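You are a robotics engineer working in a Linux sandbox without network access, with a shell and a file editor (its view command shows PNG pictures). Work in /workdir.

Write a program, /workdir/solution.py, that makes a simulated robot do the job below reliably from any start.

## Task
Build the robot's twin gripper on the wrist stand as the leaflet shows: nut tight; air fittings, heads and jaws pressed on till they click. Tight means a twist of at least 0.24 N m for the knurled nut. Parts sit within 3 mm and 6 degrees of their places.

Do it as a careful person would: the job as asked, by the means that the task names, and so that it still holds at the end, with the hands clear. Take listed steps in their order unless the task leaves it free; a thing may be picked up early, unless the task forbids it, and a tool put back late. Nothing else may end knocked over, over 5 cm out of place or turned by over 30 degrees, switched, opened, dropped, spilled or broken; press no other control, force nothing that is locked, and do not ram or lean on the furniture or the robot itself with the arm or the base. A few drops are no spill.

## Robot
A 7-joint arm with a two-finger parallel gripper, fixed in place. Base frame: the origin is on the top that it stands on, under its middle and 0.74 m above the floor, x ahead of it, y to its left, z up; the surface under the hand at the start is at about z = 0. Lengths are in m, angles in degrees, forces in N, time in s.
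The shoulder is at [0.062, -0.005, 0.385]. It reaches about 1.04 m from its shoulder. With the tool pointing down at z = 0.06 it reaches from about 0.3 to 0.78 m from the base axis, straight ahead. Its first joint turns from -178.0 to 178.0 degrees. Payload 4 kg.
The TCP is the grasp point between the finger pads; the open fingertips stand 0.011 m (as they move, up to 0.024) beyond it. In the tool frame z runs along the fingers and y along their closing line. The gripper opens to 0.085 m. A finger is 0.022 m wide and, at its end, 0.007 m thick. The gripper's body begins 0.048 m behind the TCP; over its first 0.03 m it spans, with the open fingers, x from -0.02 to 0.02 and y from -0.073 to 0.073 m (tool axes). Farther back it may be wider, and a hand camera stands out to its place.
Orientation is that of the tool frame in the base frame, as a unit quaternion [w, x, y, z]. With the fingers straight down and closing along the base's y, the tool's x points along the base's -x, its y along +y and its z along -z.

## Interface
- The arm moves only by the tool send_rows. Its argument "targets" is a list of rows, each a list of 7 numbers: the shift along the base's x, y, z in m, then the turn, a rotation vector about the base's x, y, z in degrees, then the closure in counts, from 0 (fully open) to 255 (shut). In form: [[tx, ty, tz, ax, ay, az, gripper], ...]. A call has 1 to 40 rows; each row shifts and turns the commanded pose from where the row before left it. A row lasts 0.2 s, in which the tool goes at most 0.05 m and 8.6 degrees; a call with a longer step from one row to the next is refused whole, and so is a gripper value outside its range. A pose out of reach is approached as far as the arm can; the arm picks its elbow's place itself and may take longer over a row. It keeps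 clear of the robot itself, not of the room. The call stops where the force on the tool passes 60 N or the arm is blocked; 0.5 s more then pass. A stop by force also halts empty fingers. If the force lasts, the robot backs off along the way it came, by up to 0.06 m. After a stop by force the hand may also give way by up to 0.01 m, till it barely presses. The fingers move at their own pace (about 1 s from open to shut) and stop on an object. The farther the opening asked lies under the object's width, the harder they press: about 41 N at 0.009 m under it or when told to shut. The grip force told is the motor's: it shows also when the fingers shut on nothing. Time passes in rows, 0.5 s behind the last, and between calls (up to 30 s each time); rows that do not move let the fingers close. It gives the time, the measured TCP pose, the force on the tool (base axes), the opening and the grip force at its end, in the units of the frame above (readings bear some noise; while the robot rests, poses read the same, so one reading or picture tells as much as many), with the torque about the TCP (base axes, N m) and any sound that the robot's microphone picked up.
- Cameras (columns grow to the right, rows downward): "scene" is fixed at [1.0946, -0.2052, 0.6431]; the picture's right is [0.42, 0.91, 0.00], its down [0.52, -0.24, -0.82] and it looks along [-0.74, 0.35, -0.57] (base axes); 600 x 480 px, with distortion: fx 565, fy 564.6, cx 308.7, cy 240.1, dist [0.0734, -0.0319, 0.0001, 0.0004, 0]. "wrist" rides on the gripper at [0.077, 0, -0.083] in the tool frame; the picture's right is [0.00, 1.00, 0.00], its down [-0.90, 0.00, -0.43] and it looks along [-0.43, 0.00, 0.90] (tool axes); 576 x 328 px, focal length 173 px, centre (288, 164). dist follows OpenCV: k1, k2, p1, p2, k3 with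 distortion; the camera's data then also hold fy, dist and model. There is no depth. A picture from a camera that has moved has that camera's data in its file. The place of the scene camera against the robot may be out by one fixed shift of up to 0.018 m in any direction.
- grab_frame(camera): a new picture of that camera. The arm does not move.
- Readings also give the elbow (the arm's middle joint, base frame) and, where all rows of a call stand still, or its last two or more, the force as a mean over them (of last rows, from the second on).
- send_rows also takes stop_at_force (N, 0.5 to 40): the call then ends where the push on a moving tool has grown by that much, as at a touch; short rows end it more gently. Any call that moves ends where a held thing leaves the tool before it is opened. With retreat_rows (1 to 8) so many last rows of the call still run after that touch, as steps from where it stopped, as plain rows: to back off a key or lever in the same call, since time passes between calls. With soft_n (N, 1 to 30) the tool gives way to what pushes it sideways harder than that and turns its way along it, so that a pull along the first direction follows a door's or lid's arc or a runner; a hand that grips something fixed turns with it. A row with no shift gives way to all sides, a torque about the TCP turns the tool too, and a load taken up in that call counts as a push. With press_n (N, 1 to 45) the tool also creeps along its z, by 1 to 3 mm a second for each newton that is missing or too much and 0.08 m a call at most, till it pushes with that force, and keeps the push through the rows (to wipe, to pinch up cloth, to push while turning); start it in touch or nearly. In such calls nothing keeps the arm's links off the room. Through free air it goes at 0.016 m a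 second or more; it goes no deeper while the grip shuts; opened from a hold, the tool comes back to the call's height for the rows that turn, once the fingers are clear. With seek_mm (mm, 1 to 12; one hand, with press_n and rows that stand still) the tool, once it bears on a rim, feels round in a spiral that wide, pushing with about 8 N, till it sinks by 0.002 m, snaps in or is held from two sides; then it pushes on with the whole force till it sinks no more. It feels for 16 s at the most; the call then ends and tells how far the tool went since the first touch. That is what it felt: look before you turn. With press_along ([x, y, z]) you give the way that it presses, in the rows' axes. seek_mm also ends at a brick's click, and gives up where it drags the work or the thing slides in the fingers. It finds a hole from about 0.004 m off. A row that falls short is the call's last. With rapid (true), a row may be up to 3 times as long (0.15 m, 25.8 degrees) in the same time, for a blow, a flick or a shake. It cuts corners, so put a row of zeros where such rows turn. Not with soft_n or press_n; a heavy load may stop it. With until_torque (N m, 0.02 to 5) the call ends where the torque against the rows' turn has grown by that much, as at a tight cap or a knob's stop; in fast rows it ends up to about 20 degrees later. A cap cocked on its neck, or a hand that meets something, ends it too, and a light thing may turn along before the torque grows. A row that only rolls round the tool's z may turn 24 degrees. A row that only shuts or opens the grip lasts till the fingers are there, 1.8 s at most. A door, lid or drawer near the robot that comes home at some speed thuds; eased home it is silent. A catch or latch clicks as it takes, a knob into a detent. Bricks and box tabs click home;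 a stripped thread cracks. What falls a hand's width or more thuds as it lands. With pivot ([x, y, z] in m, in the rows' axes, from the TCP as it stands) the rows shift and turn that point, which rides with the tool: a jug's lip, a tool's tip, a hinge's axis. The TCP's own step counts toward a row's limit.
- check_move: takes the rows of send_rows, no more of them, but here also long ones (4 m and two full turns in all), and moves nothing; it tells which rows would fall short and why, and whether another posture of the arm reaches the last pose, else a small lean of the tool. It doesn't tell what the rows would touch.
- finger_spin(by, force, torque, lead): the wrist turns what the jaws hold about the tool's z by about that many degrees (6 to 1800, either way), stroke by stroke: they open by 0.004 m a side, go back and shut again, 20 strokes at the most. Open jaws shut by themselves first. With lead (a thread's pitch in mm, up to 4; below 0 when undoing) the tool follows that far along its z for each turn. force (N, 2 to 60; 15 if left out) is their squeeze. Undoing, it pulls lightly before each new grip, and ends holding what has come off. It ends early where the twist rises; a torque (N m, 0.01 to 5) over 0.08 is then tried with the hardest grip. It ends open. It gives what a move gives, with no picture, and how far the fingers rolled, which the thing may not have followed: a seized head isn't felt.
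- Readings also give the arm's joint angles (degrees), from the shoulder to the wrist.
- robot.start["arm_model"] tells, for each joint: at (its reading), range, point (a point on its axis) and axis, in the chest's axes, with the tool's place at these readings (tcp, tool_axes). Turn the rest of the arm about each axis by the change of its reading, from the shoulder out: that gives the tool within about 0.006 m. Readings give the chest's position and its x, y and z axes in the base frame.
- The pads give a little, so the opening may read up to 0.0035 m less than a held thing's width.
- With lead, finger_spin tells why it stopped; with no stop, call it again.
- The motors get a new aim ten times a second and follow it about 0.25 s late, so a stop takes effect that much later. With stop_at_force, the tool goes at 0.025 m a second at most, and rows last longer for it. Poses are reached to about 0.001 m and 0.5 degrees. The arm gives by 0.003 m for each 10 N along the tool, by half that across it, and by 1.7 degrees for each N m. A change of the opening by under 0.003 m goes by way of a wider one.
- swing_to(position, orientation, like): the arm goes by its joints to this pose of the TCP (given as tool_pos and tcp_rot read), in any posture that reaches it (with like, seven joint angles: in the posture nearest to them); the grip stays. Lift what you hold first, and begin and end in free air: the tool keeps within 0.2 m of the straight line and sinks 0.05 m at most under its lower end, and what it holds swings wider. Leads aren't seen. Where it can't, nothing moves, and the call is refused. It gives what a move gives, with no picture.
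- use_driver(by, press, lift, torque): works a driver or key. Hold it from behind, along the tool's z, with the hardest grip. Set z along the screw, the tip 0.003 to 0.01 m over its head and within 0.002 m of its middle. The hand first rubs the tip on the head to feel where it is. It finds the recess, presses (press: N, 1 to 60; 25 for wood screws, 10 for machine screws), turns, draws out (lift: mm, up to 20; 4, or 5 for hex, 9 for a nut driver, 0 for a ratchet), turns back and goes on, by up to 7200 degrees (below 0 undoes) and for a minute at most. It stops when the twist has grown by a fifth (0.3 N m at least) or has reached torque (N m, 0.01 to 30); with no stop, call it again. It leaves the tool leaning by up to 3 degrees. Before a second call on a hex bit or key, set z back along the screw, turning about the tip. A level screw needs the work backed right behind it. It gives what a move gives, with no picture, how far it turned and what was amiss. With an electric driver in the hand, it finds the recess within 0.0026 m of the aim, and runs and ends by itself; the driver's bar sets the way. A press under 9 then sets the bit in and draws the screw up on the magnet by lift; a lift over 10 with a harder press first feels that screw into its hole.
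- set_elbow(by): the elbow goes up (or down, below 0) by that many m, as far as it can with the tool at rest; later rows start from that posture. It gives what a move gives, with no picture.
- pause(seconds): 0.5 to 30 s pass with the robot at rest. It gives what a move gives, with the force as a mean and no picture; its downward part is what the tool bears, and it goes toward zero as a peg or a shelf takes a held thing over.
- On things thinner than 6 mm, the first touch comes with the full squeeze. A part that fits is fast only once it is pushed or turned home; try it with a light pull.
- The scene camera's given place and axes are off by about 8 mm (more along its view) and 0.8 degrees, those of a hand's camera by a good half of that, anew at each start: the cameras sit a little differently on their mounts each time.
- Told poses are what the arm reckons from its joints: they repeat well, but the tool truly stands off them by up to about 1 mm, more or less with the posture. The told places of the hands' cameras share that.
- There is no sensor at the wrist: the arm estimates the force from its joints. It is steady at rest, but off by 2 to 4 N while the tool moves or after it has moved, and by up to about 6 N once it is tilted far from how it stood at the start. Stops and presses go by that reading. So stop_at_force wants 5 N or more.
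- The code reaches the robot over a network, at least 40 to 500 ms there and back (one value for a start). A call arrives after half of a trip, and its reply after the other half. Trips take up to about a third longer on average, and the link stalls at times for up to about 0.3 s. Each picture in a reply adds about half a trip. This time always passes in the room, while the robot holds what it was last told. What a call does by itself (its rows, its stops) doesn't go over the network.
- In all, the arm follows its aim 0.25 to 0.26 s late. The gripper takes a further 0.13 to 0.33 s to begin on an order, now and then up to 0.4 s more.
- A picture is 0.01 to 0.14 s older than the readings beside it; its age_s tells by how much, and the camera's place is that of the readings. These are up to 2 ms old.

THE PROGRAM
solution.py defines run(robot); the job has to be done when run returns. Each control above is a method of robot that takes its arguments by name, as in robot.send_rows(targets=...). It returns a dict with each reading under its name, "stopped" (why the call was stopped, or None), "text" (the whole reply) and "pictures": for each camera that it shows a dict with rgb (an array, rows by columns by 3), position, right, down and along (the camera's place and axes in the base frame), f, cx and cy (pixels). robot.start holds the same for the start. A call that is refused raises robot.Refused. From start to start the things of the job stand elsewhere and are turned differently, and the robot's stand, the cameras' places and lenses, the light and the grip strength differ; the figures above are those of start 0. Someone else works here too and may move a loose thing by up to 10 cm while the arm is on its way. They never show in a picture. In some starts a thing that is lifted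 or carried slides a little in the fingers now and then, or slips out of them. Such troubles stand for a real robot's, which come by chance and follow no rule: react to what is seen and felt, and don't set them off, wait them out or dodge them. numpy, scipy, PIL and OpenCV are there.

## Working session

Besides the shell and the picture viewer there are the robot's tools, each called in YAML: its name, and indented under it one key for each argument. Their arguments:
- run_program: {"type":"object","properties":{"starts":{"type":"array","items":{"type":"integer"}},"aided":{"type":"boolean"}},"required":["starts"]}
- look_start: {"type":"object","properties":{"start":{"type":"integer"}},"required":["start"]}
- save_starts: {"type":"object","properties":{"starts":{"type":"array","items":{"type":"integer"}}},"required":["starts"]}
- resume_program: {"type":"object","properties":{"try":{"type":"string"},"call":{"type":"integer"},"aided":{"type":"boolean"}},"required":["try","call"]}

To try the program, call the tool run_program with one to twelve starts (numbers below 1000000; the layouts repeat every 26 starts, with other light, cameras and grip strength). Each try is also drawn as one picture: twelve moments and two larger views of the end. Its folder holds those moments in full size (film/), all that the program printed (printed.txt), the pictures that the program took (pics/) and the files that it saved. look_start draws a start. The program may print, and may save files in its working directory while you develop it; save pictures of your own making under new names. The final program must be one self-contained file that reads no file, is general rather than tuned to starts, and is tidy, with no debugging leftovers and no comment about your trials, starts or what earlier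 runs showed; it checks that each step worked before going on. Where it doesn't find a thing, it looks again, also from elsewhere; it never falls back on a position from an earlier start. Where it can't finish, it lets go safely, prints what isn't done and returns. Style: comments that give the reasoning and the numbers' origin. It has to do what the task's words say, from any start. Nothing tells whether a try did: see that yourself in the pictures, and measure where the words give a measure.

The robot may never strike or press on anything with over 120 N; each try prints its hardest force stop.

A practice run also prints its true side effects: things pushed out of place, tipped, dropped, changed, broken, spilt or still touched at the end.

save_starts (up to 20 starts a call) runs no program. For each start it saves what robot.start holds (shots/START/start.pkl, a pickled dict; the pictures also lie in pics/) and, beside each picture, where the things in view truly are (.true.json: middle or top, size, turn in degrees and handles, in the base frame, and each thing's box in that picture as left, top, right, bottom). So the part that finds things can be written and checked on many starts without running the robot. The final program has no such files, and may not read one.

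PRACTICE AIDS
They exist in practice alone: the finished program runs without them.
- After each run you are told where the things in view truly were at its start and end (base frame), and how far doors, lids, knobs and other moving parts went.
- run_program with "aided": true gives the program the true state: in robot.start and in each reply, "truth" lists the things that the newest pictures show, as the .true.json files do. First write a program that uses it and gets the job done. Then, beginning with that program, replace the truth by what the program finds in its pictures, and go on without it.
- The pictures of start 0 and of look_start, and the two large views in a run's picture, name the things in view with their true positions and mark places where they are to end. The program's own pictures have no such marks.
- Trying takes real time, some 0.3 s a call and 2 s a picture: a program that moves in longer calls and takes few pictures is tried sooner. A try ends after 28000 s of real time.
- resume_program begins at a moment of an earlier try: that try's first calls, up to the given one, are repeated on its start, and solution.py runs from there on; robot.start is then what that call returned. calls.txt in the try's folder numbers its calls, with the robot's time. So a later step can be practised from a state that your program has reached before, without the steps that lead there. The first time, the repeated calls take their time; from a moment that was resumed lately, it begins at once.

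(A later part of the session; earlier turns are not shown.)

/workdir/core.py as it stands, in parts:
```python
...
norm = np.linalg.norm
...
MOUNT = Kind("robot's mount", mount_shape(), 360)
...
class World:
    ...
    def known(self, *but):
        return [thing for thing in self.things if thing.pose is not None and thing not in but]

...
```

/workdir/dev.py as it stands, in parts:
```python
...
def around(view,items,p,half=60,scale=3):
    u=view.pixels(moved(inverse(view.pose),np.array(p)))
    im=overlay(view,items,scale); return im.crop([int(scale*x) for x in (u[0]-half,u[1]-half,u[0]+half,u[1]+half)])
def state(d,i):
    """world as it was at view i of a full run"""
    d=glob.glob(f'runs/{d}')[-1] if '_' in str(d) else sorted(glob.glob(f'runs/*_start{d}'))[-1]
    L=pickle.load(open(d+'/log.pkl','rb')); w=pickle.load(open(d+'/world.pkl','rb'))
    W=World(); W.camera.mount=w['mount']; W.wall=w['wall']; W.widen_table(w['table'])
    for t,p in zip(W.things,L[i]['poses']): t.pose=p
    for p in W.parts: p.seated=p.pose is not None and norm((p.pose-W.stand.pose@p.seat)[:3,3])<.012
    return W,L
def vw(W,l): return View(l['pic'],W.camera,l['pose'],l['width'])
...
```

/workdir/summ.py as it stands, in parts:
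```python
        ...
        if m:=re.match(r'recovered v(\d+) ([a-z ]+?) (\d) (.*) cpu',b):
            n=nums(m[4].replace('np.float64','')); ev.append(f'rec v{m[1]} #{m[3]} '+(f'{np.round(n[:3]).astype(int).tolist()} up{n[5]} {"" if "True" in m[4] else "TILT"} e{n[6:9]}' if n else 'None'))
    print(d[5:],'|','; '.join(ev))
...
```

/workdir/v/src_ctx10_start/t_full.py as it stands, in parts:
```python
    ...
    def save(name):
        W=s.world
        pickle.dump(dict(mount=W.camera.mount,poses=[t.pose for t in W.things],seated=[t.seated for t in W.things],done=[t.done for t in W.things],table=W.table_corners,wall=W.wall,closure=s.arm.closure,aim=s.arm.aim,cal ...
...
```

```bash
cd /workdir && cat src/65_holds.py src/67_slides.py; grep -n -A70 "STEP air" runs/031_start198/log.txt | grep -v "push\|held\|closed\|grasped\|stopped" | cut -c1-200 | head -50
```

```text
# ------------------------------------------------------------------ grasps

RELEASE = 0.006         # how much wider than a part the fingers open to let it go
STEEPEST = 62           # lean of the tool; beyond it the palm or the camera meets the table


@dataclass
class Hold:
    """A way to have a part in the hand."""
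    grip: Grip
    frame: np.ndarray       # the grip's frame in the part's: it closes along y
    tool: np.ndarray        # the tool's pose in the grip's frame
    cost: float

    def body(self, kind, opening=None):
        return Body(opening or self.grip.width * MM, kind.shape, inverse(self.frame @ self.tool))


def lean_of(pose):
    return angle_of(-pose[2, 2])


def direction_of(way):
    step = (way[1] - way[0])[:3, 3] if len(way) > 1 else UP
    return step / norm(step)


@lru_cache(maxsize=None)
def place_pads(grip, tilt, floors):
    """The best few poses of the tool in the grip's frame, each with how poorly it holds.

    The tool leans by `tilt` about the closing line. Each floor (a, b, c) keeps the
    fingertips to a x + b z > c, in mm.
    """
    axes = turn("y", tilt) @ POINTING_DOWN
    across, along = axes[::2, 0], axes[::2, 2]
    tips = np.stack(np.meshgrid(np.arange(-30.0, 31), np.arange(-30.0, 60, 0.5)), -1)
    tips = tips.reshape(-1, 2)
    spare = np.min([tips @ floor[:2] - 11 * abs(across @ floor[:2]) - floor[2]
                    for floor in floors], axis=0)
    tips, spare = tips[spare >= 0], spare[spare >= 0]
    heights = np.arange(grip.low + 0.5, grip.high)
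    sideways, depth = ((tips @ axis)[:, None] - heights * axis[1] for axis in (across, along))
    # A pad is 22 mm wide. Its rim counts less, as the aim may be 2 mm out, and so does its
    # root, where a load makes the fingers curl. This gives how many mm of the axis it covers.
    cover = (np.clip((11 - np.abs(sideways)) / 4, 0, 1) * np.clip(depth / 3, 0, 1)
             * np.clip((28 - depth) / 8, 0, 1)).sum(1)
    merit = (cover - np.abs(sideways.mean(1)) / 20 + np.minimum(spare, 4) / 3) * (cover > 3)
    result = []
    while len(result) < 5 and merit.max(initial=0) > 0:
        best = merit.argmax()
        result.append((shift(tips[best, 0] * MM, 0, tips[best, 1] * MM) @ axes
                       @ shift(z=-fingertip(grip.width * MM)), 8 / cover[best] + len(result)))
        merit[norm(tips - tips[best], axis=1) < 6] = 0
    return result


def resting(kind, frame, pitch):
    """The pose of a grip's frame, pitched about its y, when the part rests on the table."""
    pose = turn("y", pitch)
    return shift(z=-kind.shape.bottom(pose @ inverse(frame))) @ pose


def holds_for(part, grip, pitch, seat):
    """The holds by which a part can be taken where it is and set down, the easiest first.

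    It is to be set down with the grip's frame pitched by `pitch`, on its seat or the table.
    """
    kind, result = part.kind, []
    ground = max(kind.shape.bottom(part.pose), 0)
    tilts = np.arange(-180, 180, 5)
    pointing = np.array([(turn("y", tilt) @ POINTING_DOWN)[:3, 2] for tilt in tilts])
    for twin in kind.twins(reversed_too=True):
        frame = twin @ grip.frame
        here, there = shift(z=-ground) @ part.pose @ frame, resting(kind, frame, pitch)
        # On a closing line steeper than 35 degrees, one finger would have to go under it.
        if abs(here[2, 1]) > 0.57 or (grip.frame[2, 2] < 0.5 and here[2, 2] < 0.8):
            continue
        floors = [(0, 1, max(kind.sunk + 2, grip.free_below) if seat else grip.free_below)]
        for pose in (here, there):
            low = 1.5 - pose[2, 3] / MM + abs(pose[2, 1]) * (grip.width / 2 + 15)
            floors.append((round(pose[2, 0], 2), round(pose[2, 2], 2), round(low, 1)))
        leans = angle_of(-pointing @ np.transpose([here[2, :3], there[2, :3]]))
        for tilt, lean in zip(tilts, leans):
            if lean.max() <= STEEPEST and not (seat and lean[1] > 40):
                # The push on the seat asks more of a grip, and of a leaning tool, than the table.
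                cost = grip.cost * (1 + seat) + ((lean / (40, 20 if seat else 40)) ** 2).sum()
                result += [Hold(grip, frame, tool, cost + poor)
                           for tool, poor in place_pads(grip, int(tilt), tuple(floors))]
    return sorted(result, key=lambda hold: hold.cost)


def pose_cost(room, pose, body, wanted_gap, directions=None):
    """How awkward a tool pose is, and the way out of it; infinite where it can't be had."""
    spin = abs(stance_of(pose)[5])
    if spin > SPIN_LIMIT or pose[2, 2] > 0 or hand(body.opening).bottom(pose) < MM:
        return np.inf, None
    way, gap = room.way_out(pose, body, wanted_gap / 3, directions)
    if way is None:
        return np.inf, None
    span = norm(elbow_and_wrist(pose)[1] - SHOULDER)
    strain = max(span - 0.70, 0.29 - span, 0) / 0.02
    return 4 * max(1 - gap / wanted_gap, 0) + (spin / SPIN_LIMIT) ** 4 + strain, way


def best_release(room, kind, hold, goals, spin):
    """The cost and the pose of the best of these poses for a held part, coming from a spin."""
    body = hold.body(kind, hold.grip.width * MM + RELEASE)
    tools = [goal @ hold.frame @ hold.tool for goal, _ in goals]
    costs = [extra + abs(stance_of(tool)[5] - spin) / 200 for tool, (_, extra) in zip(tools, goals)]
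    best = np.inf, None
    for index in np.argsort(costs):
        if costs[index] >= best[0]:
            break
        cost = costs[index] + pose_cost(room, tools[index], body, 0.003, [UP])[0]
        if cost < best[0]:
            best = cost, goals[index][0]
    return best


def table_goals(room, world, kind, frame, pitch):
    """Poses, each with a cost, for a part put down on a free spot with its grip so pitched."""
    rest = resting(kind, frame, pitch) @ inverse(frame)
    rest[:2, 3] -= moved(rest, kind.shape.middle)[:2]
    goals = [(shift(*spot) @ turn("z", yaw) @ rest, rank / 2)
             for rank, spot in enumerate(room.free_spots(world.stand.pose))
             for yaw in range(0, 360, 20)]
    return [goal for goal in goals if room.gap(goal[0], kind.shape) > 0.012]


def seat_goals(world, part):
    return [(world.seat_of(part) @ twin, 0) for twin in part.kind.twins(reversed_too=True)]


@dataclass
class Plan:
    cost: float
    hold: Hold = None               # None if there is no way
    opening: float = None           # on the way in
    way_in: np.ndarray = None       # from the part back to where the hand comes from
    pitch: float = None             # how the grip's frame is to be pitched at the end
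    to_seat: bool = None


def ends_for(part, aside, onward):
    """What may be done with a part in one go, the best first: (detour, grip, pitch).

    A detour by the table costs 6, and as much again for each that must follow it. One that
    leaves the part no more upright costs more with each attempt, and with `onward` is left out.
    """
    kind, ends = part.kind, []
    now = 1 if kind.is_upright(part.pose) else round(part.pose[2, 2])
    for grip, pitch in itertools.product(kind.grips, (0, 90, -90, 180)):
        upright = round((turn("y", pitch) @ inverse(grip.frame))[2, 2])
        if upright == 1 and not aside:
            ends.append((0, grip, pitch))
        if ((pitch == 0 or (grip.frame[2, 2] > 0.5 and SIDE in kind.falls))
                and (upright > now or not onward)):
            idling = 2 * max(part.attempts - 1, 0) * (upright <= now)
            ends.append((12 - 6 * upright + idling, grip, pitch))
    return sorted(ends, key=lambda end: end[0] + end[1].cost)


def plan_grasp(world, part, spin, aside=False, limit=np.inf, onward=False):
    """The best way to take a part: straight to its seat, or else first to a better place.

    With `aside` it is only to be put on a free spot. Ways that cost over `limit` aren't sought.
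    """
    kind, best = part.kind, Plan(limit)
    with_it, without = Room(world), Room(world, part)
    for detour, grip, pitch in ends_for(part, aside, onward):
        releases = {}
        for hold in holds_for(part, grip, pitch, not detour) if detour < best.cost else ():
            pose = part.pose @ hold.frame @ hold.tool
            cost = detour + hold.cost + abs(stance_of(pose)[5] - spin) / 400 + sum(
                4 for tried in part.tries if norm(step_between(tried, pose)[1]) < 20)
            # All twins of a hold end alike, so the release is worked out once for them.
            key = hold.tool.round(4).tobytes()
            if cost + releases.get(key, 0) >= best.cost:
                continue
            # The fingers come in 8 mm from the part on either side, or 4 mm in a tight spot.
            options = []
            for spare, wanted_gap, extra in ((0.016, 0.006, 0), (0.008, 0.005, 1)):
                opening = min(grip.width * MM + spare, FULL_OPENING)
                awkward, way = pose_cost(with_it, pose, Body(opening), wanted_gap)
                options.append((cost + awkward + extra, opening, way))
                if awkward < 2:
                    break
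            cost, opening, way = min(options, key=first_item)
            if cost >= best.cost:
                continue
            if key not in releases:
                goals = (table_goals(without, world, kind, hold.frame, pitch) if detour
                         else seat_goals(world, part))
                releases[key] = best_release(without, kind, hold, goals, 0)[0]
            if cost + releases[key] < best.cost and without.way_out(pose, hold.body(kind))[0]:
                back = direction_of(way)
                eye = (nudged(pose, back * LOOK_OFF) @ CAMERA_MOUNT)[:3, 3]
                cost += releases[key] + 2 * world.hides(part, eye)
                if cost < best.cost:
                    best = Plan(cost, hold, opening, back, pitch, not detour)
    return best


def plan_press(world, part, spin):
    """The tool pose in which the fingertips bear on a seated part's top; None if there is none."""
    kind, room, stand = part.kind, Room(world), world.stand.pose
    body, best = Body(kind.straddle * MM), (np.inf, None)
    # Over the bar's middle line, nothing is tipped.
    spot = nudged(part.pose, UP * kind.top * MM - stand[:3, 1] * part.seat[1, 3])[:3, 3]
    # Close to the robot the tool has to lean; then it is the fingertips' lower corners that bear.
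    for lean, side in itertools.product((0, 8, -8, 16, -16, 24, -24),
                                        range(0, 360, min(kind.period, 180))):
        tool = (shift(*spot) @ turn("z", bearing(stand[:, 0]) + kind.askew + side)
                @ turn("y", lean) @ shift(-0.011 * np.sign(lean), 0, fingertip(body.opening))
                @ POINTING_DOWN)
        cost = abs(lean) / 4 + abs(stance_of(tool)[5] - spin) / 400
        if cost < best[0]:
            cost += pose_cost(room, nudged(tool, UP * 0.003), body, 0.002, [UP])[0]
            best = min(best, (cost, tool), key=first_item)
    return best[1]


def hemmed_in(world, spin):
    """The loose parts near the stand that would be awkward to take once the assembly grows."""
    future, result = world.imagined(), []
    for part, double in zip(world.parts, future.parts):
        if (part.pose is not None and not part.seated and part.base is not STAND
                and norm(part.middle - world.stand.middle) < 0.32
                and plan_grasp(future, double, spin, limit=8).hold is None):
            result.append(part)
        double.pose = world.seat_of(part)
    return result


def place_for(world, part, hold, pitch, spin):
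    """Where to put a held part down, such that it can be taken further from there."""
    room, future = Room(world, part), world.imagined()
    double = future.parts[world.parts.index(part)]
    goals, options = table_goals(room, world, part.kind, hold.frame, pitch), []
    while len(options) < 6:
        cost, double.pose = best_release(room, part.kind, hold, goals, spin)
        if double.pose is None:
            break
        # A free spot leaves room for any upright part, but a lying one needs a leaning hand.
        upright = part.kind.is_upright(double.pose)
        further = 0 if upright else plan_grasp(future, double, 0, limit=25, onward=True).cost
        options.append((cost + further, double.pose))
        if further < 12:
            break
        goals = [goal for goal in goals if goal[0][:3, 2] @ double.pose[:3, 2] < 0.8]
    return min(options, key=first_item, default=(0, None))[1]


# ------------------------------------------- parts that no proper grasp fits

def slide_lines(room, part):
    """For each way a part can slide, the best first: the direction, lengths, and their gains."""
    # It rides over small things, such as the screw heads on the stand's foot.
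    shape, pose = part.kind.shape, nudged(part.pose, UP * 0.004)
    leeway, lines = min(room.gap(pose, shape), 0.003) - MM, []
    for heading in range(0, 360, 20):
        way = turn("z", heading)[:3, 0]
        lengths = np.array(list(itertools.takewhile(
            lambda length: room.gap(nudged(pose, way * length), shape) > leeway,
            np.arange(0, 0.095, 0.01))))
        ends = part.middle + lengths[:, None] * way
        # Only in the middle of its reach can the hand lean every way that it may have to.
        reach = norm((ends - SHOULDER)[:, :2], axis=1)
        merits = np.minimum(room.openness(ends), 0.06) - np.abs(reach - np.clip(reach, 0.36, 0.6))
        # Even where it is no more in the open, it may come to lie better.
        lines.append((way, lengths, merits - merits[0] + lengths / 5))
    return sorted(lines, key=lambda line: -line[2].max())


def pinch_round(points, attitude, floor):
    """An opening and a tool pose, turned so, in which the pads get some hold on these points."""
    opening = np.ptp(points @ attitude[:3, 1]) + 0.007
    tips = shift(*(points.min(0) + points.max(0)) / 2) @ attitude @ shift(z=0.004)
    tips[2, 3] = max(tips[2, 3], floor + np.abs(attitude[2, :2]) @ (0.011, opening / 2 + 0.007))
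    x, y, z = moved(inverse(tips), points).T
    # Unless they cover its widest stretch, they would squeeze it out.
    covered = y[(np.abs(x) < 0.011) & (z < 0) & (z > -0.028)]
    if opening > FULL_OPENING or not len(covered) or np.ptp(covered) < 0.8 * np.ptp(y):
        return None
    return opening, tips @ shift(0, (y.min() + y.max()) / 2, -fingertip(opening))


def push_behind(points, attitude, floor, way):
    """An opening of 0 and a tool pose, turned so, with the fingertips 5 mm behind these points."""
    # Fingers that lean far over a part would only press it down.
    if way @ attitude[:3, 2] < -0.55 or floor > points[:, 2].max() - 0.005:
        return None
    tips = moved(attitude, hand(0).corners[hand(0).corners[:, 2] > 0.02])
    middle = np.append((points.min(0) + points.max(0))[:2] / 2, floor - tips[:, 2].min())
    behind = (points @ way).min() - (tips @ way).max() - 0.005
    return 0, shift(*middle + way * (behind - middle @ way)) @ attitude


def roomiest(with_it, without, part, place, way):
    """The few openings and poses from `place` that leave the hand the most room.

    They are tried at random, and then ever closer around the best. With a `way`, the
    hand also needs room 25 mm further along it.
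    """
    points = moved(part.pose, part.kind.shape.skin)
    low, span = np.array([0, 0, 0, points[:, 2].min() + 0.003]), np.array([75, 360, 360, 0.015])
    random = np.random.default_rng(len(part.tries))

    def rated(choice):
        lean, side, spin, floor = np.maximum(choice, low)
        found = place(points, turn("z", side) @ turn("y", lean) @ turn("z", spin) @ POINTING_DOWN,
                      floor)
        if (found is None or not without.reaches(found[1])
                or abs(stance_of(found[1])[5]) > SPIN_LIMIT
                or any(alike(tried, found[1], 0.01, 15) for tried in part.tries)):
            return -1, choice, None
        pose, solid = found[1], hand(found[0])
        gaps = [with_it.gap(pose, solid), solid.bottom(pose)]
        if way is not None:
            gaps.append(without.gap(nudged(pose, way * 0.025), solid))
        return min(gaps), choice, found

    trials = map(rated, low + random.random((3000 if way is None else 600, 4)) * span)
    for best in sorted(trials, key=first_item)[-6 if way is None else -2:]:
        for scale in np.linspace(1, 0.2, 150):
            change = random.normal(0, scale, 4) * (5, 8, 8, 0.003)
            best = max(best, rated(best[1] + change), key=first_item)
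        if best[0] > 0.5 * MM:
            yield best[2]


def plan_slide(world, part):
    """How to drag or push a part into the open; None if there is no way.

    Returns the opening, the way in, and the tool's first and last pose.
    """
    with_it, without = Room(world), Room(world, part)
    lines, options = slide_lines(without, part), []
    # Dragging comes first, as it takes the part toward where the hand has room.
    means = [(pinch_round, None, lines)] + [(partial(push_behind, way=line[0]), line[0], [line])
                                            for line in lines if line[2].max() > 0.01]
    for place, direction, its_lines in means:
        for opening, start in roomiest(with_it, without, part, place, direction):
            way_in = pose_cost(with_it, start, Body(opening), 0.3 * MM)[1]
            for way, lengths, gains in its_lines if way_in else ():
                for length, gain in zip(lengths, gains):
                    end = nudged(start, way * (length + 0.005))
                    if not without.reaches(end) or without.gap(end, hand(opening)) < 0:
                        break
                    if gain > 0.005:
                        options.append((gain, (opening, direction_of(way_in), start, end)))
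        if options:
            return max(options, key=first_item)[1]
    return None


98:[341 827s] STEP air fitting cpu 212
99-[344 833s] confirm v75 air fitting [355.3 123.    0. ] moved [-0.5 -0.5  0. ] err (array([-1.3, -1.5, -0.4]), 0) cost 0.5 lean 0 spin -12 seat True w16.5 off0 pitch 0
102-[349 843s] FORCED DROP air fitting [432.4 174.8  94.2]
103-[350 845s] PRINT Trying again: the air fitting slipped out of the fingers.
104-[368 879s] recovered v80 air fitting 0 (array([480. , 199.6,   9.1]), 'up', [1.0, -0.0, -0.09], 'flat', np.False_, 'err', (array([-0.9, -1.7, -0.6]), 0)) cpu 221
105-[374 900s] confirm v81 white vee jaw [366.6 187.7   0.1] moved [ 0.4 -0.6  0. ] err (array([-0. , -1.9,  0. ]), -0.5) cost 6.9 lean 10 spin 27 seat False w28 off0 pitch 0
111-[385 922s] PRINT Trying again: the air fitting was hemmed in.
112-[393 935s] confirm v84 orange gripper head [378.3 293.7   0.1] moved [ 0.4 -0.5  0. ] err (array([ 0.7, -1.8, -0.5]), 0.5) cost 6.6 lean 0 spin -62 seat False w42 off0 pitch 0
118-[407 960s] PRINT Trying again: the air fitting was hemmed in.
119-[414 969s] confirm v87 orange gripper head [360.  320.    0.1] moved [0.6 0.4 0. ] err (array([ 0.6, -1.6, -0.5]), 0.0) cost 8.4 lean 0 spin -67 seat False w42 off0 pitch 0
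125-[428 994s] PRINT Trying again: the air fitting was hemmed in.
126-[435 1003s] confirm v90 orange gripper head [360.  320.    0.1] moved [1.  0.2 0. ] err (array([ 1. , -0.8, -0.5]), 0.2) cost 10.4 lean 0 spin -67 seat False w42 off0 pitch 0
132-[449 1027s] PRINT Trying again: the air fitting was hemmed in.
133-[456 1036s] confirm v93 orange gripper head [360.  320.    0.1] moved [0.1 0.2 0. ] err (array([ 0.1, -0.8, -0.5]), -0.1) cost 12.4 lean 0 spin -67 seat False w42 off0 pitch 0
139-[470 1061s] PRINT Trying again: the air fitting was hemmed in.
140-[477 1070s] confirm v96 orange gripper head [360.  320.    0.1] moved [0.4 0.8 0. ] err (array([ 0.4, -1.2, -0.5]), 0.3) cost 14.4 lean 0 spin -67 seat False w42 off0 pitch 0
146-[488 1091s] PRINT Trying again: the air fitting was hemmed in.
147-[492 1096s] confirm v99 orange gripper head [360.  320.    0.1] moved [-0.3 -0.4  0. ] err (array([ 0.7, -1.4, -0.5]), 0.1) cost 16.4 lean 0 spin -67 seat False w42 off0 pitch 0
153-[506 1121s] PRINT Trying again: the air fitting was hemmed in.
154-[510 1126s] confirm v102 orange gripper head [360.  320.    0.1] moved [0.4 0.9 0. ] err (array([ 0.4, -1.1, -0.5]), -0.1) cost 18.4 lean 0 spin -67 seat False w42 off0 pitch 0
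160-[521 1147s] PRINT Trying again: the air fitting was hemmed in.
161-[525 1153s] confirm v105 orange gripper head [360.  320.    0.1] moved [-0.2 -0.5  0. ] err (array([-0.2, -1.5, -0.5]), 0.5) cost 20.4 lean 0 spin -67 seat False w42 off0 pitch 0
167-[536 1173s] PRINT Trying again: the air fitting was hemmed in.
168-[540 1179s] confirm v108 orange gripper head [360.  320.    0.1] moved [0.5 0.3 0. ] err (array([ 0.5, -0.7, -0.5]), 0.0) cost 22.4 lean 0 spin -67 seat False w42 off0 pitch 0
```

```bash
cd /workdir && grep -h "recovered.*carrier" runs/0[12]*/log.txt runs/03*/log.txt | grep -v None | sed 's/np.float64//g' | cut -c1-150 | awk '{$1="";$2="";print}' | cut -c1-130; grep -l "carrier bar slipped" runs/*/log.txt | tr '\n' ' '; grep -c "FORCED DROP carrier" runs/*/log.txt | grep -v ":0" | tr '\n' ' '; grep -n -A16 "def bar_shape" src/20_shapes.py; cat > t28.py <<'EOF'
from dev import *
import sys
name=sys.argv[1]; kn=sys.argv[2]; idx=[int(x) for x in sys.argv[3].split(',')]; half=int(sys.argv[4]) if len(sys.argv)>4 else 100
im=Image.new('RGB',(1600,400*((len(idx)+3)//4)))
for k,i in enumerate(idx):
    W,L=state(name,i); l=L[i]; t=[t for t in l['truth'] if t['name']==kn]
    if len(sys.argv)>5: t.sort(key=lambda t:norm(np.array(t['centre'][:2])-eval(sys.argv[5])))
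    print(i,t and (t[0]['centre'],t[0]['size'] if 'size' in t[0] else '',t[0]['yaw'],t[0].get('tilt')))
    if t: im.paste(around(vw(W,l),[(x.kind.shape,x.pose) for x in W.known() if x.kind is not MOUNT],t[0]['centre'],half=half,scale=2).resize((400,400)),(k%4*400,k//4*400))
im.save('v/a.png')
EOF
python t28.py 031_start206 'carrier bar' 25,26,27,46,47,48,56,57 130
```

```text
  recovered v31 carrier bar 1 (array([852. , 212.1, 0.1]), 'up', [0.0, 0.0, 1.0], 'flat', np.True_, 'err', (array([ 0. , 0.1, -0.4
  recovered v30 carrier bar 0 (array([ 373.3, -298.1, 40.2]), 'up', [0.26, 0.02, 0.97], 'flat', np.False_, 'err', (array([ 0.6, -0
  recovered v30 carrier bar 0 (array([430.3, 20.9, 0.1]), 'up', [0.0, 0.0, 1.0], 'flat', np.True_, 'err', (array([ 0.3, -0.1, -0.4
  recovered v33 carrier bar 0 (array([362.2, 13.1, 0.1]), 'up', [0.0, 0.0, 1.0], 'flat', np.True_, 'err', (array([-0.8, 0.1, -0.4]
  recovered v31 carrier bar 1 (array([187.2, 356.9, 52. ]), 'up', [-0.27, -0.39, -0.88], 'flat', np.False_, 'err', (array([-1.5, 4
  recovered v49 carrier bar 2 (array([191.7, 346.5, 52.3]), 'up', [-0.25, -0.97, -0.01], 'flat', np.False_, 'err', (array([0.7, 8.
  recovered v85 carrier bar 4 (array([249.6, 346.7, 41.1]), 'up', [-0.2, -0.33, -0.92], 'flat', np.False_, 'err', (array([-0.9, 3.
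  recovered v96 carrier bar 1 (array([211.7, 351.2, 34.2]), 'up', [-0.2, 0.42, 0.89], 'flat', np.False_, 'err', (array([-0.1, -0.5
  recovered v24 carrier bar 0 (array([255. , 329.4, 21. ]), 'up', [0.0, 0.0, -1.0], 'flat', np.True_, 'err', (array([-0. , 0.4, -5
  recovered v34 carrier bar 0 (array([327.2, 390.6, 0.1]), 'up', [0.0, 0.0, 1.0], 'flat', np.True_, 'err', (array([ 0.2, -0.4, -0.
  recovered v42 carrier bar 0 (array([684.4, 673.9, 0.1]), 'up', [0.0, 0.0, 1.0], 'flat', np.True_, 'err', (array([-0.6, -1.1, -0.
  recovered v35 carrier bar 0 (array([409.8, 112.8, 0.1]), 'up', [0.0, 0.0, 1.0], 'flat', np.True_, 'err', (array([-0.2, -0.2, -0.
  recovered v21 carrier bar 0 (array([521.8, 397.8, 5.8]), 'up', [0.0, -0.25, 0.97], 'flat', np.False_, 'err', (array([-1. , 0.5, 
  recovered v27 carrier bar 0 (array([ 234.3, -198.9, 0.1]), 'up', [0.0, 0.0, 1.0], 'flat', np.True_, 'err', (array([ 0.3, 0.1, -0
  recovered v33 carrier bar 0 (array([ 210.2, -299.1, 4.7]), 'up', [0.0, -0.23, 0.97], 'flat', np.False_, 'err', (array([ 0.5, 0.3
  recovered v55 carrier bar 4 (array([401.3, 258.4, 15.4]), 'up', [0.0, 0.29, 0.96], 'flat', np.False_, 'err', (array([ 0.3, -3.5,
runs/027_start181/log.txt runs/027_start185/log.txt runs/027_start186/log.txt runs/027_start200/log.txt runs/030_start189/log.txt runs/030_start190/log.txt runs/030_start191/log.txt runs/030_start194/log.txt runs/030_start195/log.txt runs/030_start196/log.txt runs/031_start198/log.txt runs/031_start199/log.txt runs/031_start206/log.txt runs/027_start181/log.txt:1 runs/027_start185/log.txt:1 runs/027_start186/log.txt:1 runs/027_start200/log.txt:1 runs/030_start189/log.txt:1 runs/030_start190/log.txt:1 runs/030_start194/log.txt:1 runs/030_start195/log.txt:1 runs/030_start196/log.txt:1 runs/031_start198/log.txt:1 runs/031_start199/log.txt:1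 runs/031_start206/log.txt:1 156:def bar_shape():
157-    pieces = [("steel", block(254, 44, 0, 12, cut=6))]
158-    for colour, x in (("blue", -69.6), ("orange", 69.6)):
159-        pieces += [(colour, block(42.4, 44.2, -0.1, 12.1, x)),
160-                   tenon(16, 28, 12, 21, 2, np.sign(x) * 69)]
161-    holes = ((4.15, -113), (8.2, -31), (5.45, 0), (6.2, 31), (4.15, 113))
162-    return Shape(pieces + [bore(radius, 12, x) for radius, x in holes], 3)
163-
164-
165-def washer_shape():
166-    return Shape([("black", lathe((14.6, 0), (14.6, 10))), bore(6, 0), bore(6, 10)], 2)
167-
168-
169-def nut_shape():
170-    return Shape([("brass", lathe((10, 0), (10, 9))), ("brass", lathe((17.5, 9), (17.5, 22))),
171-                  bore(5.4, 0), bore(5.4, 22)], 2)
172-
25 ([0.402, 0.259, 0.018], [0.254, 0.044, 0.021], 18.0, 163)
26 ([0.402, 0.259, 0.018], [0.254, 0.044, 0.021], 18.0, 163)
27 ([0.402, 0.259, 0.018], [0.254, 0.044, 0.021], 18.0, 163)
46 ([0.402, 0.259, 0.018], [0.254, 0.044, 0.021], 18.0, 163)
47 ([0.402, 0.259, 0.018], [0.254, 0.044, 0.021], 18.0, 163)
48 ([0.402, 0.259, 0.018], [0.254, 0.044, 0.021], 18.0, 163)
56 ([0.402, 0.259, 0.018], [0.254, 0.044, 0.021], 18.0, 163)
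57 ([0.402, 0.258, 0.018], [0.254, 0.044, 0.021], 18.0, 163)
```

View /workdir/v/a.png

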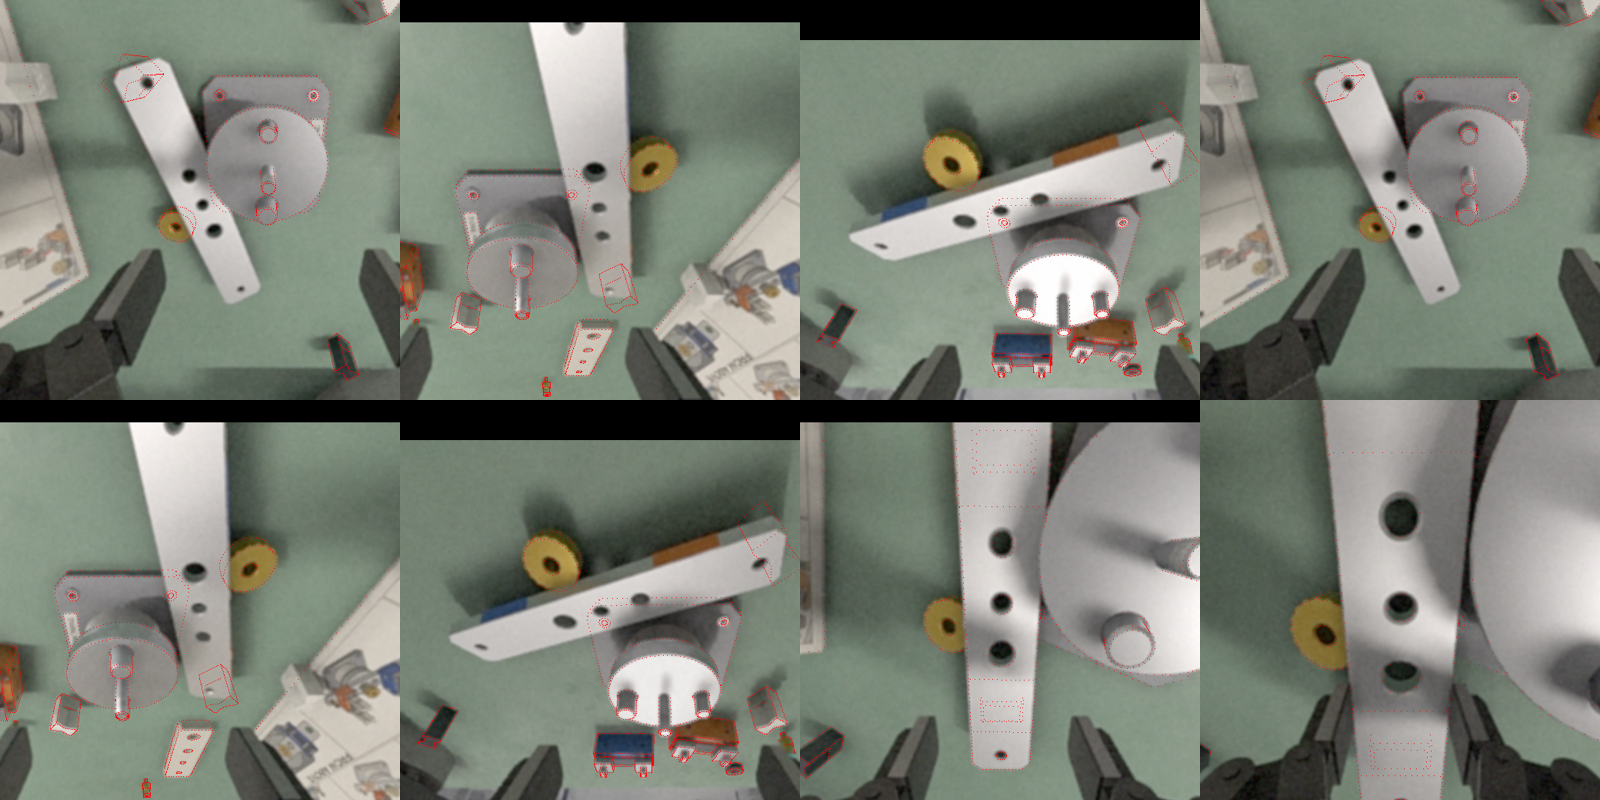

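```bash
cd /workdir && grep -h -A6 "confirm.*carrier.*off-\?\(105\|70\)" runs/0[123]*/log.txt | grep "confirm\|held\|grasped\|closed\|left" | cut -c1-215 | head -40; cat src/40_arm.py
```

```text
[66 135s] confirm v16 carrier bar [  15.  -165.2    0.1] moved [-0.  -0.4  0. ] err (array([ 0. , -0.7, -0.4]), -0.2) cost 17.0 lean 20 spin 41 seat False w44 off105 pitch 0
[69 141s] closed 43.9 None F [0.7 0.6 0.3]
[70 141s] grasped v17 [-0.1  1.4  0.2] 0.82 err (array([-0.4,  0.4, -0.6]), -0.2)
[74 149s] held v18 [0.1 0.3 0.6] 0.37 SLID [-0.2  0.2  6.7] 0.77 err (array([ 0.2, -0.2,  0.1]), 0.1)
[84 162s] confirm v19 carrier bar [ 300.  -420.     0.1] moved [ 0.8 -0.1  0. ] err (array([-0.2, -0.1, -0.4]), 0.0) cost 1.1 lean 0 spin 60 seat True w44 off0 pitch 0
[90 200s] confirm v22 carrier bar [  14.9 -165.3    0.1] moved [ 0.2 -0.3  0. ] err (array([ 0.1, -0.6, -0.4]), -0.4) cost 16.9 lean 20 spin 41 seat False w44 off105 pitch 0
[93 207s] closed 44.0 None F [-0.5 -0.5  2.1]
[94 207s] grasped v23 [-0.   0.7  0.2] 0.82 err (array([-0.7, -0. , -0.8]), -0.4)
[97 214s] held v24 [0.1 0.1 0.6] 0.27 SLID [-0.5  0.1  6.7] 0.78 err (array([ 0.6, -0.6, -0.7]), 0.1)
[105 227s] confirm v25 carrier bar [ 300.  -420.     0.1] moved [ 1.5 -0.6  0. ] err (array([ 0.5, -0.6, -0.4]), 0.1) cost 1.1 lean 0 spin 60 seat True w44 off0 pitch 0
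# --------------------------------------------------------------------- arm

# The arm's lengths, read off its arm_model: shoulder to elbow, elbow to wrist, wrist to TCP.
SHOULDER = np.array([0.06, 0.0, 0.385])
UPPER_ARM, FOREARM, WRIST_TO_TCP = 0.4208, 0.3143, 0.3095
FULL_OPENING = 0.085
OPENING_PER_COUNT = 0.000337        # measured; close to the same all along the stroke
POINTING_DOWN = turn("x", 180)


def stance_of(pose):
    """A tool pose in terms that suit the arm, so that paths straight in them are easy for it.

    They are the wrist's bearing and distance from the shoulder's axis, the TCP's height,
    the tool's lean (two parts of a rotation vector) and its spin. At spin 0 the hand
    camera faces away from the robot; the last joint ends at a spin of about 175.
    """
    wrist = pose[:3, 3] - WRIST_TO_TCP * pose[:3, 2] - SHOULDER
    local = turn("z", -bearing(wrist)) @ pose
    hinge = np.array([local[1, 2], -local[0, 2], 0])
    lean = hinge / max(norm(hinge), 1e-9) * angle_of(-local[2, 2])
    spin = bearing((twist((0, 0, 0), -lean) @ local)[:, 0])
    return np.array([bearing(wrist), norm(wrist[:2]), pose[2, 3], lean[0], lean[1], spin])


def pose_of(stance):
    heading, distance, height, lean_x, lean_y, spin = stance
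    pose = (turn("z", heading) @ twist((distance, 0, 0), (lean_x, lean_y, 0))
            @ turn("z", spin) @ POINTING_DOWN)
    pose[:2, 3] += SHOULDER[:2] + WRIST_TO_TCP * pose[:2, 2]
    pose[2, 3] = height
    return pose


def elbow_and_wrist(pose, strict=True):
    """Where they are with the elbow straight up; if strict, None near a joint's end."""
    wrist = pose[:3, 3] - WRIST_TO_TCP * pose[:3, 2]
    span = norm(wrist - SHOULDER)
    # These spans bend the elbow by 142 and 15 degrees; its range is 2 to 145.
    if strict and not 0.261 < span < 0.729:
        return None
    out = (wrist - SHOULDER) / span
    up = np.array([0, 0, 1]) - out[2] * out
    along = (UPPER_ARM ** 2 - FOREARM ** 2 + span ** 2) / (2 * span)
    elbow = SHOULDER + along * out + abs(UPPER_ARM ** 2 - along ** 2) ** 0.5 * up / norm(up)
    # The wrist bends by 117 degrees at most.
    if strict and angle_of((wrist - elbow) @ pose[:3, 2] / FOREARM) > 110:
        return None
    return elbow, wrist


def paced(poses, stride, swing):
    """Poses along the given ones, a row apart, that start and end gently.

    A row covers at most `stride` m and `swing` degrees.
    """
    steps = [step_between(a, b) for a, b in zip(poses, poses[1:])]
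    marks = np.cumsum([0] + [max(norm(s) / stride, norm(r) / swing, 1e-6) for s, r in steps])
    count = max(1, int(marks[-1]))
    while True:
        pace = np.minimum(np.minimum(np.arange(1, count + 1), np.arange(count, 0, -1)) / 3, 1)
        if pace.sum() >= marks[-1]:
            break
        count += 1
    result = []
    for mark in np.cumsum(pace) / pace.sum() * marks[-1]:
        i = min(np.searchsorted(marks, mark) - 1, len(steps) - 1)
        part = (mark - marks[i]) / (marks[i + 1] - marks[i])
        result.append(nudged(poses[i], steps[i][0] * part, steps[i][1] * part))
    return result


class Arm:
    """The robot's controls, in terms of tool poses."""

    def __init__(self, robot):
        self.robot = robot
        self.closure = 0
        self.sounds = ""
        self.catches = 0            # how many are shut: they snap as they take and pop as they open
        self.note(robot.start)
        self.aim = self.pose        # the commanded pose, which the rows shift

    def note(self, reply):
        w, x, y, z = reply["tcp_rot"]
        self.pose = shift(*reply["tool_pos"])
        self.pose[:3, :3] = Rotation.from_quat([x, y, z, w]).as_matrix()
        self.opening = reply["width"]
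        self.joints = reply["joint angles"]
        self.elbow = np.array(reply["elbow"])
        self.force = np.array(reply["wrist_force"])  # DEV
        heard = str(reply.get("heard") or "")
        self.sounds += heard
        self.catches += heard.count("snap") - heard.count("pop")
        self.text = reply["text"]
        return reply["stopped"]

    def follow(self, poses, **guard):
        """Goes through the poses, one a row. Returns why it stopped early, or None."""
        for start in range(0, len(poses), 40):      # a call takes 40 rows
            path = [self.aim] + poses[start:start + 40]
            rows = [[*map(float, np.concatenate(step_between(a, b))), self.closure]
                    for a, b in zip(path, path[1:])]
            stopped = self.note(self.robot.send_rows(targets=rows, **guard))
            if stopped and "row's line" in self.text:
                line = paced(path, 0.2 * MM, 0.2)
                self.aim = min(line, key=lambda pose: norm((pose - self.pose)[:3, 3]))
            else:
                self.aim = self.pose if stopped else path[-1]
            if stopped:
                return stopped
        return None

    def move(self, poses, stride, swing=4, **guard):
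        """Goes along the poses at `stride` m and `swing` degrees a row."""
        return self.follow(paced([self.aim] + poses, stride, swing), **guard)

    def set_opening(self, opening):
        self.closure = int(np.clip(round((FULL_OPENING - opening) / OPENING_PER_COUNT), 0, 255))
        return self.follow([self.aim])

    def trust_readings(self):
        """In free air the tool is where it was sent, give or take 0.6 mm and a slow drift."""
        offset, rotation = step_between(self.aim, self.pose)
        share = 1 if norm(offset) > 3 * MM or norm(rotation) > 1.5 else 0.3
        self.aim = nudged(self.aim, offset * share, rotation * share)

    def raise_elbow(self):
        """Turning the tool swings the elbow out, but the plans count on it being up."""
        elbow = elbow_and_wrist(self.pose, strict=False)[0]
        for _ in range(3):
            # With the wrist straight, raising the elbow would only wind the wrist up.
            if norm(self.elbow - elbow) > (0.05 if abs(self.joints[5]) > 20 else 0.1):
                self.note(self.robot.set_elbow(by=0.3))

    def is_wound_up(self):
        """Whether the fifth joint nears its end, as it does if the wrist bends the wrong way."""
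        return abs(self.joints[4]) > (100 if self.joints[5] < 0 else 150)

    def wrist_flip(self):
        """The joint angles with the wrist bent the other way, and the tool's poses on the way."""
        def wrist_to_tool(joints):
            return (turn("z", -joints[4]) @ turn("y", -joints[5]) @ turn("z", -joints[6])
                    @ shift(z=WRIST_TO_TCP))

        now = np.array(self.joints)
        flipped = now * [1, 1, 1, 1, 1, -1, 1] - np.sign(now) * [0, 0, 0, 0, 180, 0, 180]
        return flipped, [self.pose @ inverse(wrist_to_tool(now)) @ wrist_to_tool(joints)
                         for joints in np.linspace(now, flipped, 25)]

    def change_posture(self, joints):
        quaternion = np.roll(Rotation.from_matrix(self.pose[:3, :3]).as_quat(), 1)
        with contextlib.suppress(self.robot.Refused):
            self.note(self.robot.swing_to(position=self.pose[:3, 3].tolist(),
                                          orientation=quaternion.tolist(), like=joints.tolist()))
            self.aim = self.pose

    def stance(self, pose):
        """The stance of a pose near the present one, with the spin wound as it is now."""
        stance = stance_of(pose)
        now = stance_of(self.pose)[5]
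        # Past a half turn, the last joint's side tells which way it is wound.
        if abs(now) > 150 and now * self.joints[6] < 0:
            now -= 360 * np.sign(now)
        stance[5] = now + wrapped(stance[5] - now)
        return stance
```

```bash
cd /workdir && sed -n 1,102p src/10_geometry.py | grep -n "^def \|\"\"\"" | head -50; sed -n 20,125p src/20_shapes.py
```

```text
1:"""Builds the twin gripper on the wrist stand, in the order of the leaflet.
11:"""
32:    """Something went wrong that another try may mend; the message says what."""
36:    """There is no way to go on; the message says why."""
41:def shift(x=0.0, y=0.0, z=0.0):
47:def turn(axis, degrees):
55:def twist(offset, rotation_vector):
61:def inverse(pose):
68:def moved(pose, points):
72:def step_between(a, b):
73:    """The shift and the rotation vector, both in base axes, from pose a to pose b."""
78:def nudged(pose, offset, rotation_vector=(0, 0, 0)):
79:    """The pose shifted, and turned about its own origin, in base axes."""
85:def alike(a, b, distance, degrees):
86:    """Whether two poses are within this distance and this angle of each other."""
91:def bearing(vector):
95:def wrapped(degrees):
99:def angle_of(cosine):
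        """How far each point (columns) lies above each face (rows)."""
        return self.planes[:, :3] @ points.T.astype(np.float32) + self.planes[:, 3:]

    def gaps(self, points):
        """Distance of each point from each piece: below 0 inside, too small near corners."""
        return np.maximum.reduceat(self.heights(points), self.starts)

    def hides(self, points, eye):
        """Whether the line from each point to the eye runs through a piece."""
        # The pieces are shrunk a little, so that a face doesn't hide its own points.
        start = self.heights(points) + 0.3 * MM
        fall = start - (self.heights(eye[None]) + 0.3 * MM)
        crossing = start / np.where(np.abs(fall) < 1e-9, 1e-9, fall)
        enter = np.maximum.reduceat(np.where(fall > -1e-9, crossing, 0), self.starts)
        leave = np.minimum.reduceat(np.where(fall <= -1e-9, crossing, 1), self.starts)
        return (np.maximum(enter, 0) < np.minimum(leave, 1)).any(0)


class Shape(Solid):
    """A solid of (material, corners) pieces, with points every `step` mm on faces and edges."""

    def __init__(self, pieces, step):
        super().__init__([corners for _, corners in pieces])
        self.step = step * MM
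        self.made_of = [list(MATERIALS).index(material) for material, _ in pieces]
        faces, edges = [], []
        for index, hull in enumerate(self.hulls):
            points, normals = self._face_points(hull)
            bare = self.gaps(points + 0.05 * MM * normals).min(0) > 0
            material = np.full(len(points), self.made_of[index])
            faces.append([a[bare] for a in (points, normals, material)])
            samples = self._edge_points(hull)
            gaps = self.gaps(samples[0])
            gaps[index] = 1
            # Where two pieces of one material meet, the seam doesn't show.
            same = np.equal(self.made_of, self.made_of[index])
            bare = (gaps > np.where(same, 0.02 * MM, -0.02 * MM)[:, None]).all(0)
            edges.append([a[bare] for a in samples])
        self.skin, self.normals, self.materials = map(np.concatenate, zip(*faces))
        self.edges, self.runs, self.flanks = map(np.concatenate, zip(*edges))
        self.sharp = (self.flanks[:, 0] * self.flanks[:, 1]).sum(1) < np.cos(np.radians(25))
        self.cloud = np.vstack([self.skin, self.edges[self.sharp]])

    def _face_points(self, hull):
        a, b, c = hull.points[hull.simplices].transpose(1, 0, 2)
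        areas = np.cumsum(norm(np.cross(b - a, c - a), axis=1) / 2)
        count = np.arange(0.5, areas[-1] / self.step ** 2)
        which = np.searchsorted(areas, count * self.step ** 2)
        # Multiples of these two numbers (the R2 sequence) cover a square evenly.
        uv = count[:, None] * [0.7548777, 0.5698403] % 1
        uv = np.where(uv.sum(1, keepdims=True) > 1, 1 - uv, uv)
        points = a[which] + uv[:, :1] * (b - a)[which] + uv[:, 1:] * (c - a)[which]
        return points, hull.equations[which, :3]

    def _edge_points(self, hull):
        """Points on the edges, the piece of edge each stands for, and both faces' normals."""
        samples = []
        for face, corner in itertools.product(range(len(hull.simplices)), range(3)):
            other = hull.neighbors[face, corner]
            flanks = hull.equations[[face, other], :3]
            if other > face and flanks[0] @ flanks[1] < 0.9999:
                a, b = hull.points[np.delete(hull.simplices[face], corner)]
                count = max(1, round(norm(b - a) / self.step))
                samples += [(a + (b - a) * (i + 0.5) / count, (b - a) / count, flanks)
                            for i in range(count)]
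        return [np.array(column) for column in zip(*samples)]

    def outline(self, eye):
        """Indices of the edge points that show from the eye: creases and silhouettes."""
        facing = ((eye - self.edges)[:, None] * self.flanks).sum(2) > 0
        shown = np.flatnonzero((facing[:, 0] != facing[:, 1]) | (self.sharp & facing[:, 0]))
        return shown[~self.hides(self.edges[shown], eye)]


def prism(outline, bottom, top):
    return [(x, y, z) for x, y in outline for z in (bottom, top)]


def block(length, width, bottom, top, x=0, y=0, cut=0):
    """An upright box whose four upright edges are cut off by `cut`."""
    a, b = length / 2, width / 2
    quarter = {(a - cut, b), (a, b - cut)}
    return prism([(x + i * u, y + j * v) for u, v in quarter
                  for i in (-1, 1) for j in (-1, 1)], bottom, top)


def lathe(*profile, x=0, y=0, sides=24):
    """A turned piece from its (radius, height) profile."""
    angles = np.arange(sides) * 2 * np.pi / sides
    return [(x + r * np.cos(a), y + r * np.sin(a), z) for r, z in profile for a in angles]


def bore(radius, height, x=0, y=0):
    """The mouth of a hole: a disc that barely stands out of the face it lies in."""
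    return "hole", lathe((radius, height - 0.1), (radius, height + 0.1), x=x, y=y, sides=16)


def tenon(length, width, bottom, top, chamfer, x=0, y=0):
    return "steel", (block(length, width, bottom, top - chamfer, x, y)
                     + block(length - 2 * chamfer, width - 2 * chamfer, bottom, top, x, y))


# All sizes below were measured by fitting these shapes to close pictures of
# the things. Each origin is the middle of the underside.

def stand_shape():
```

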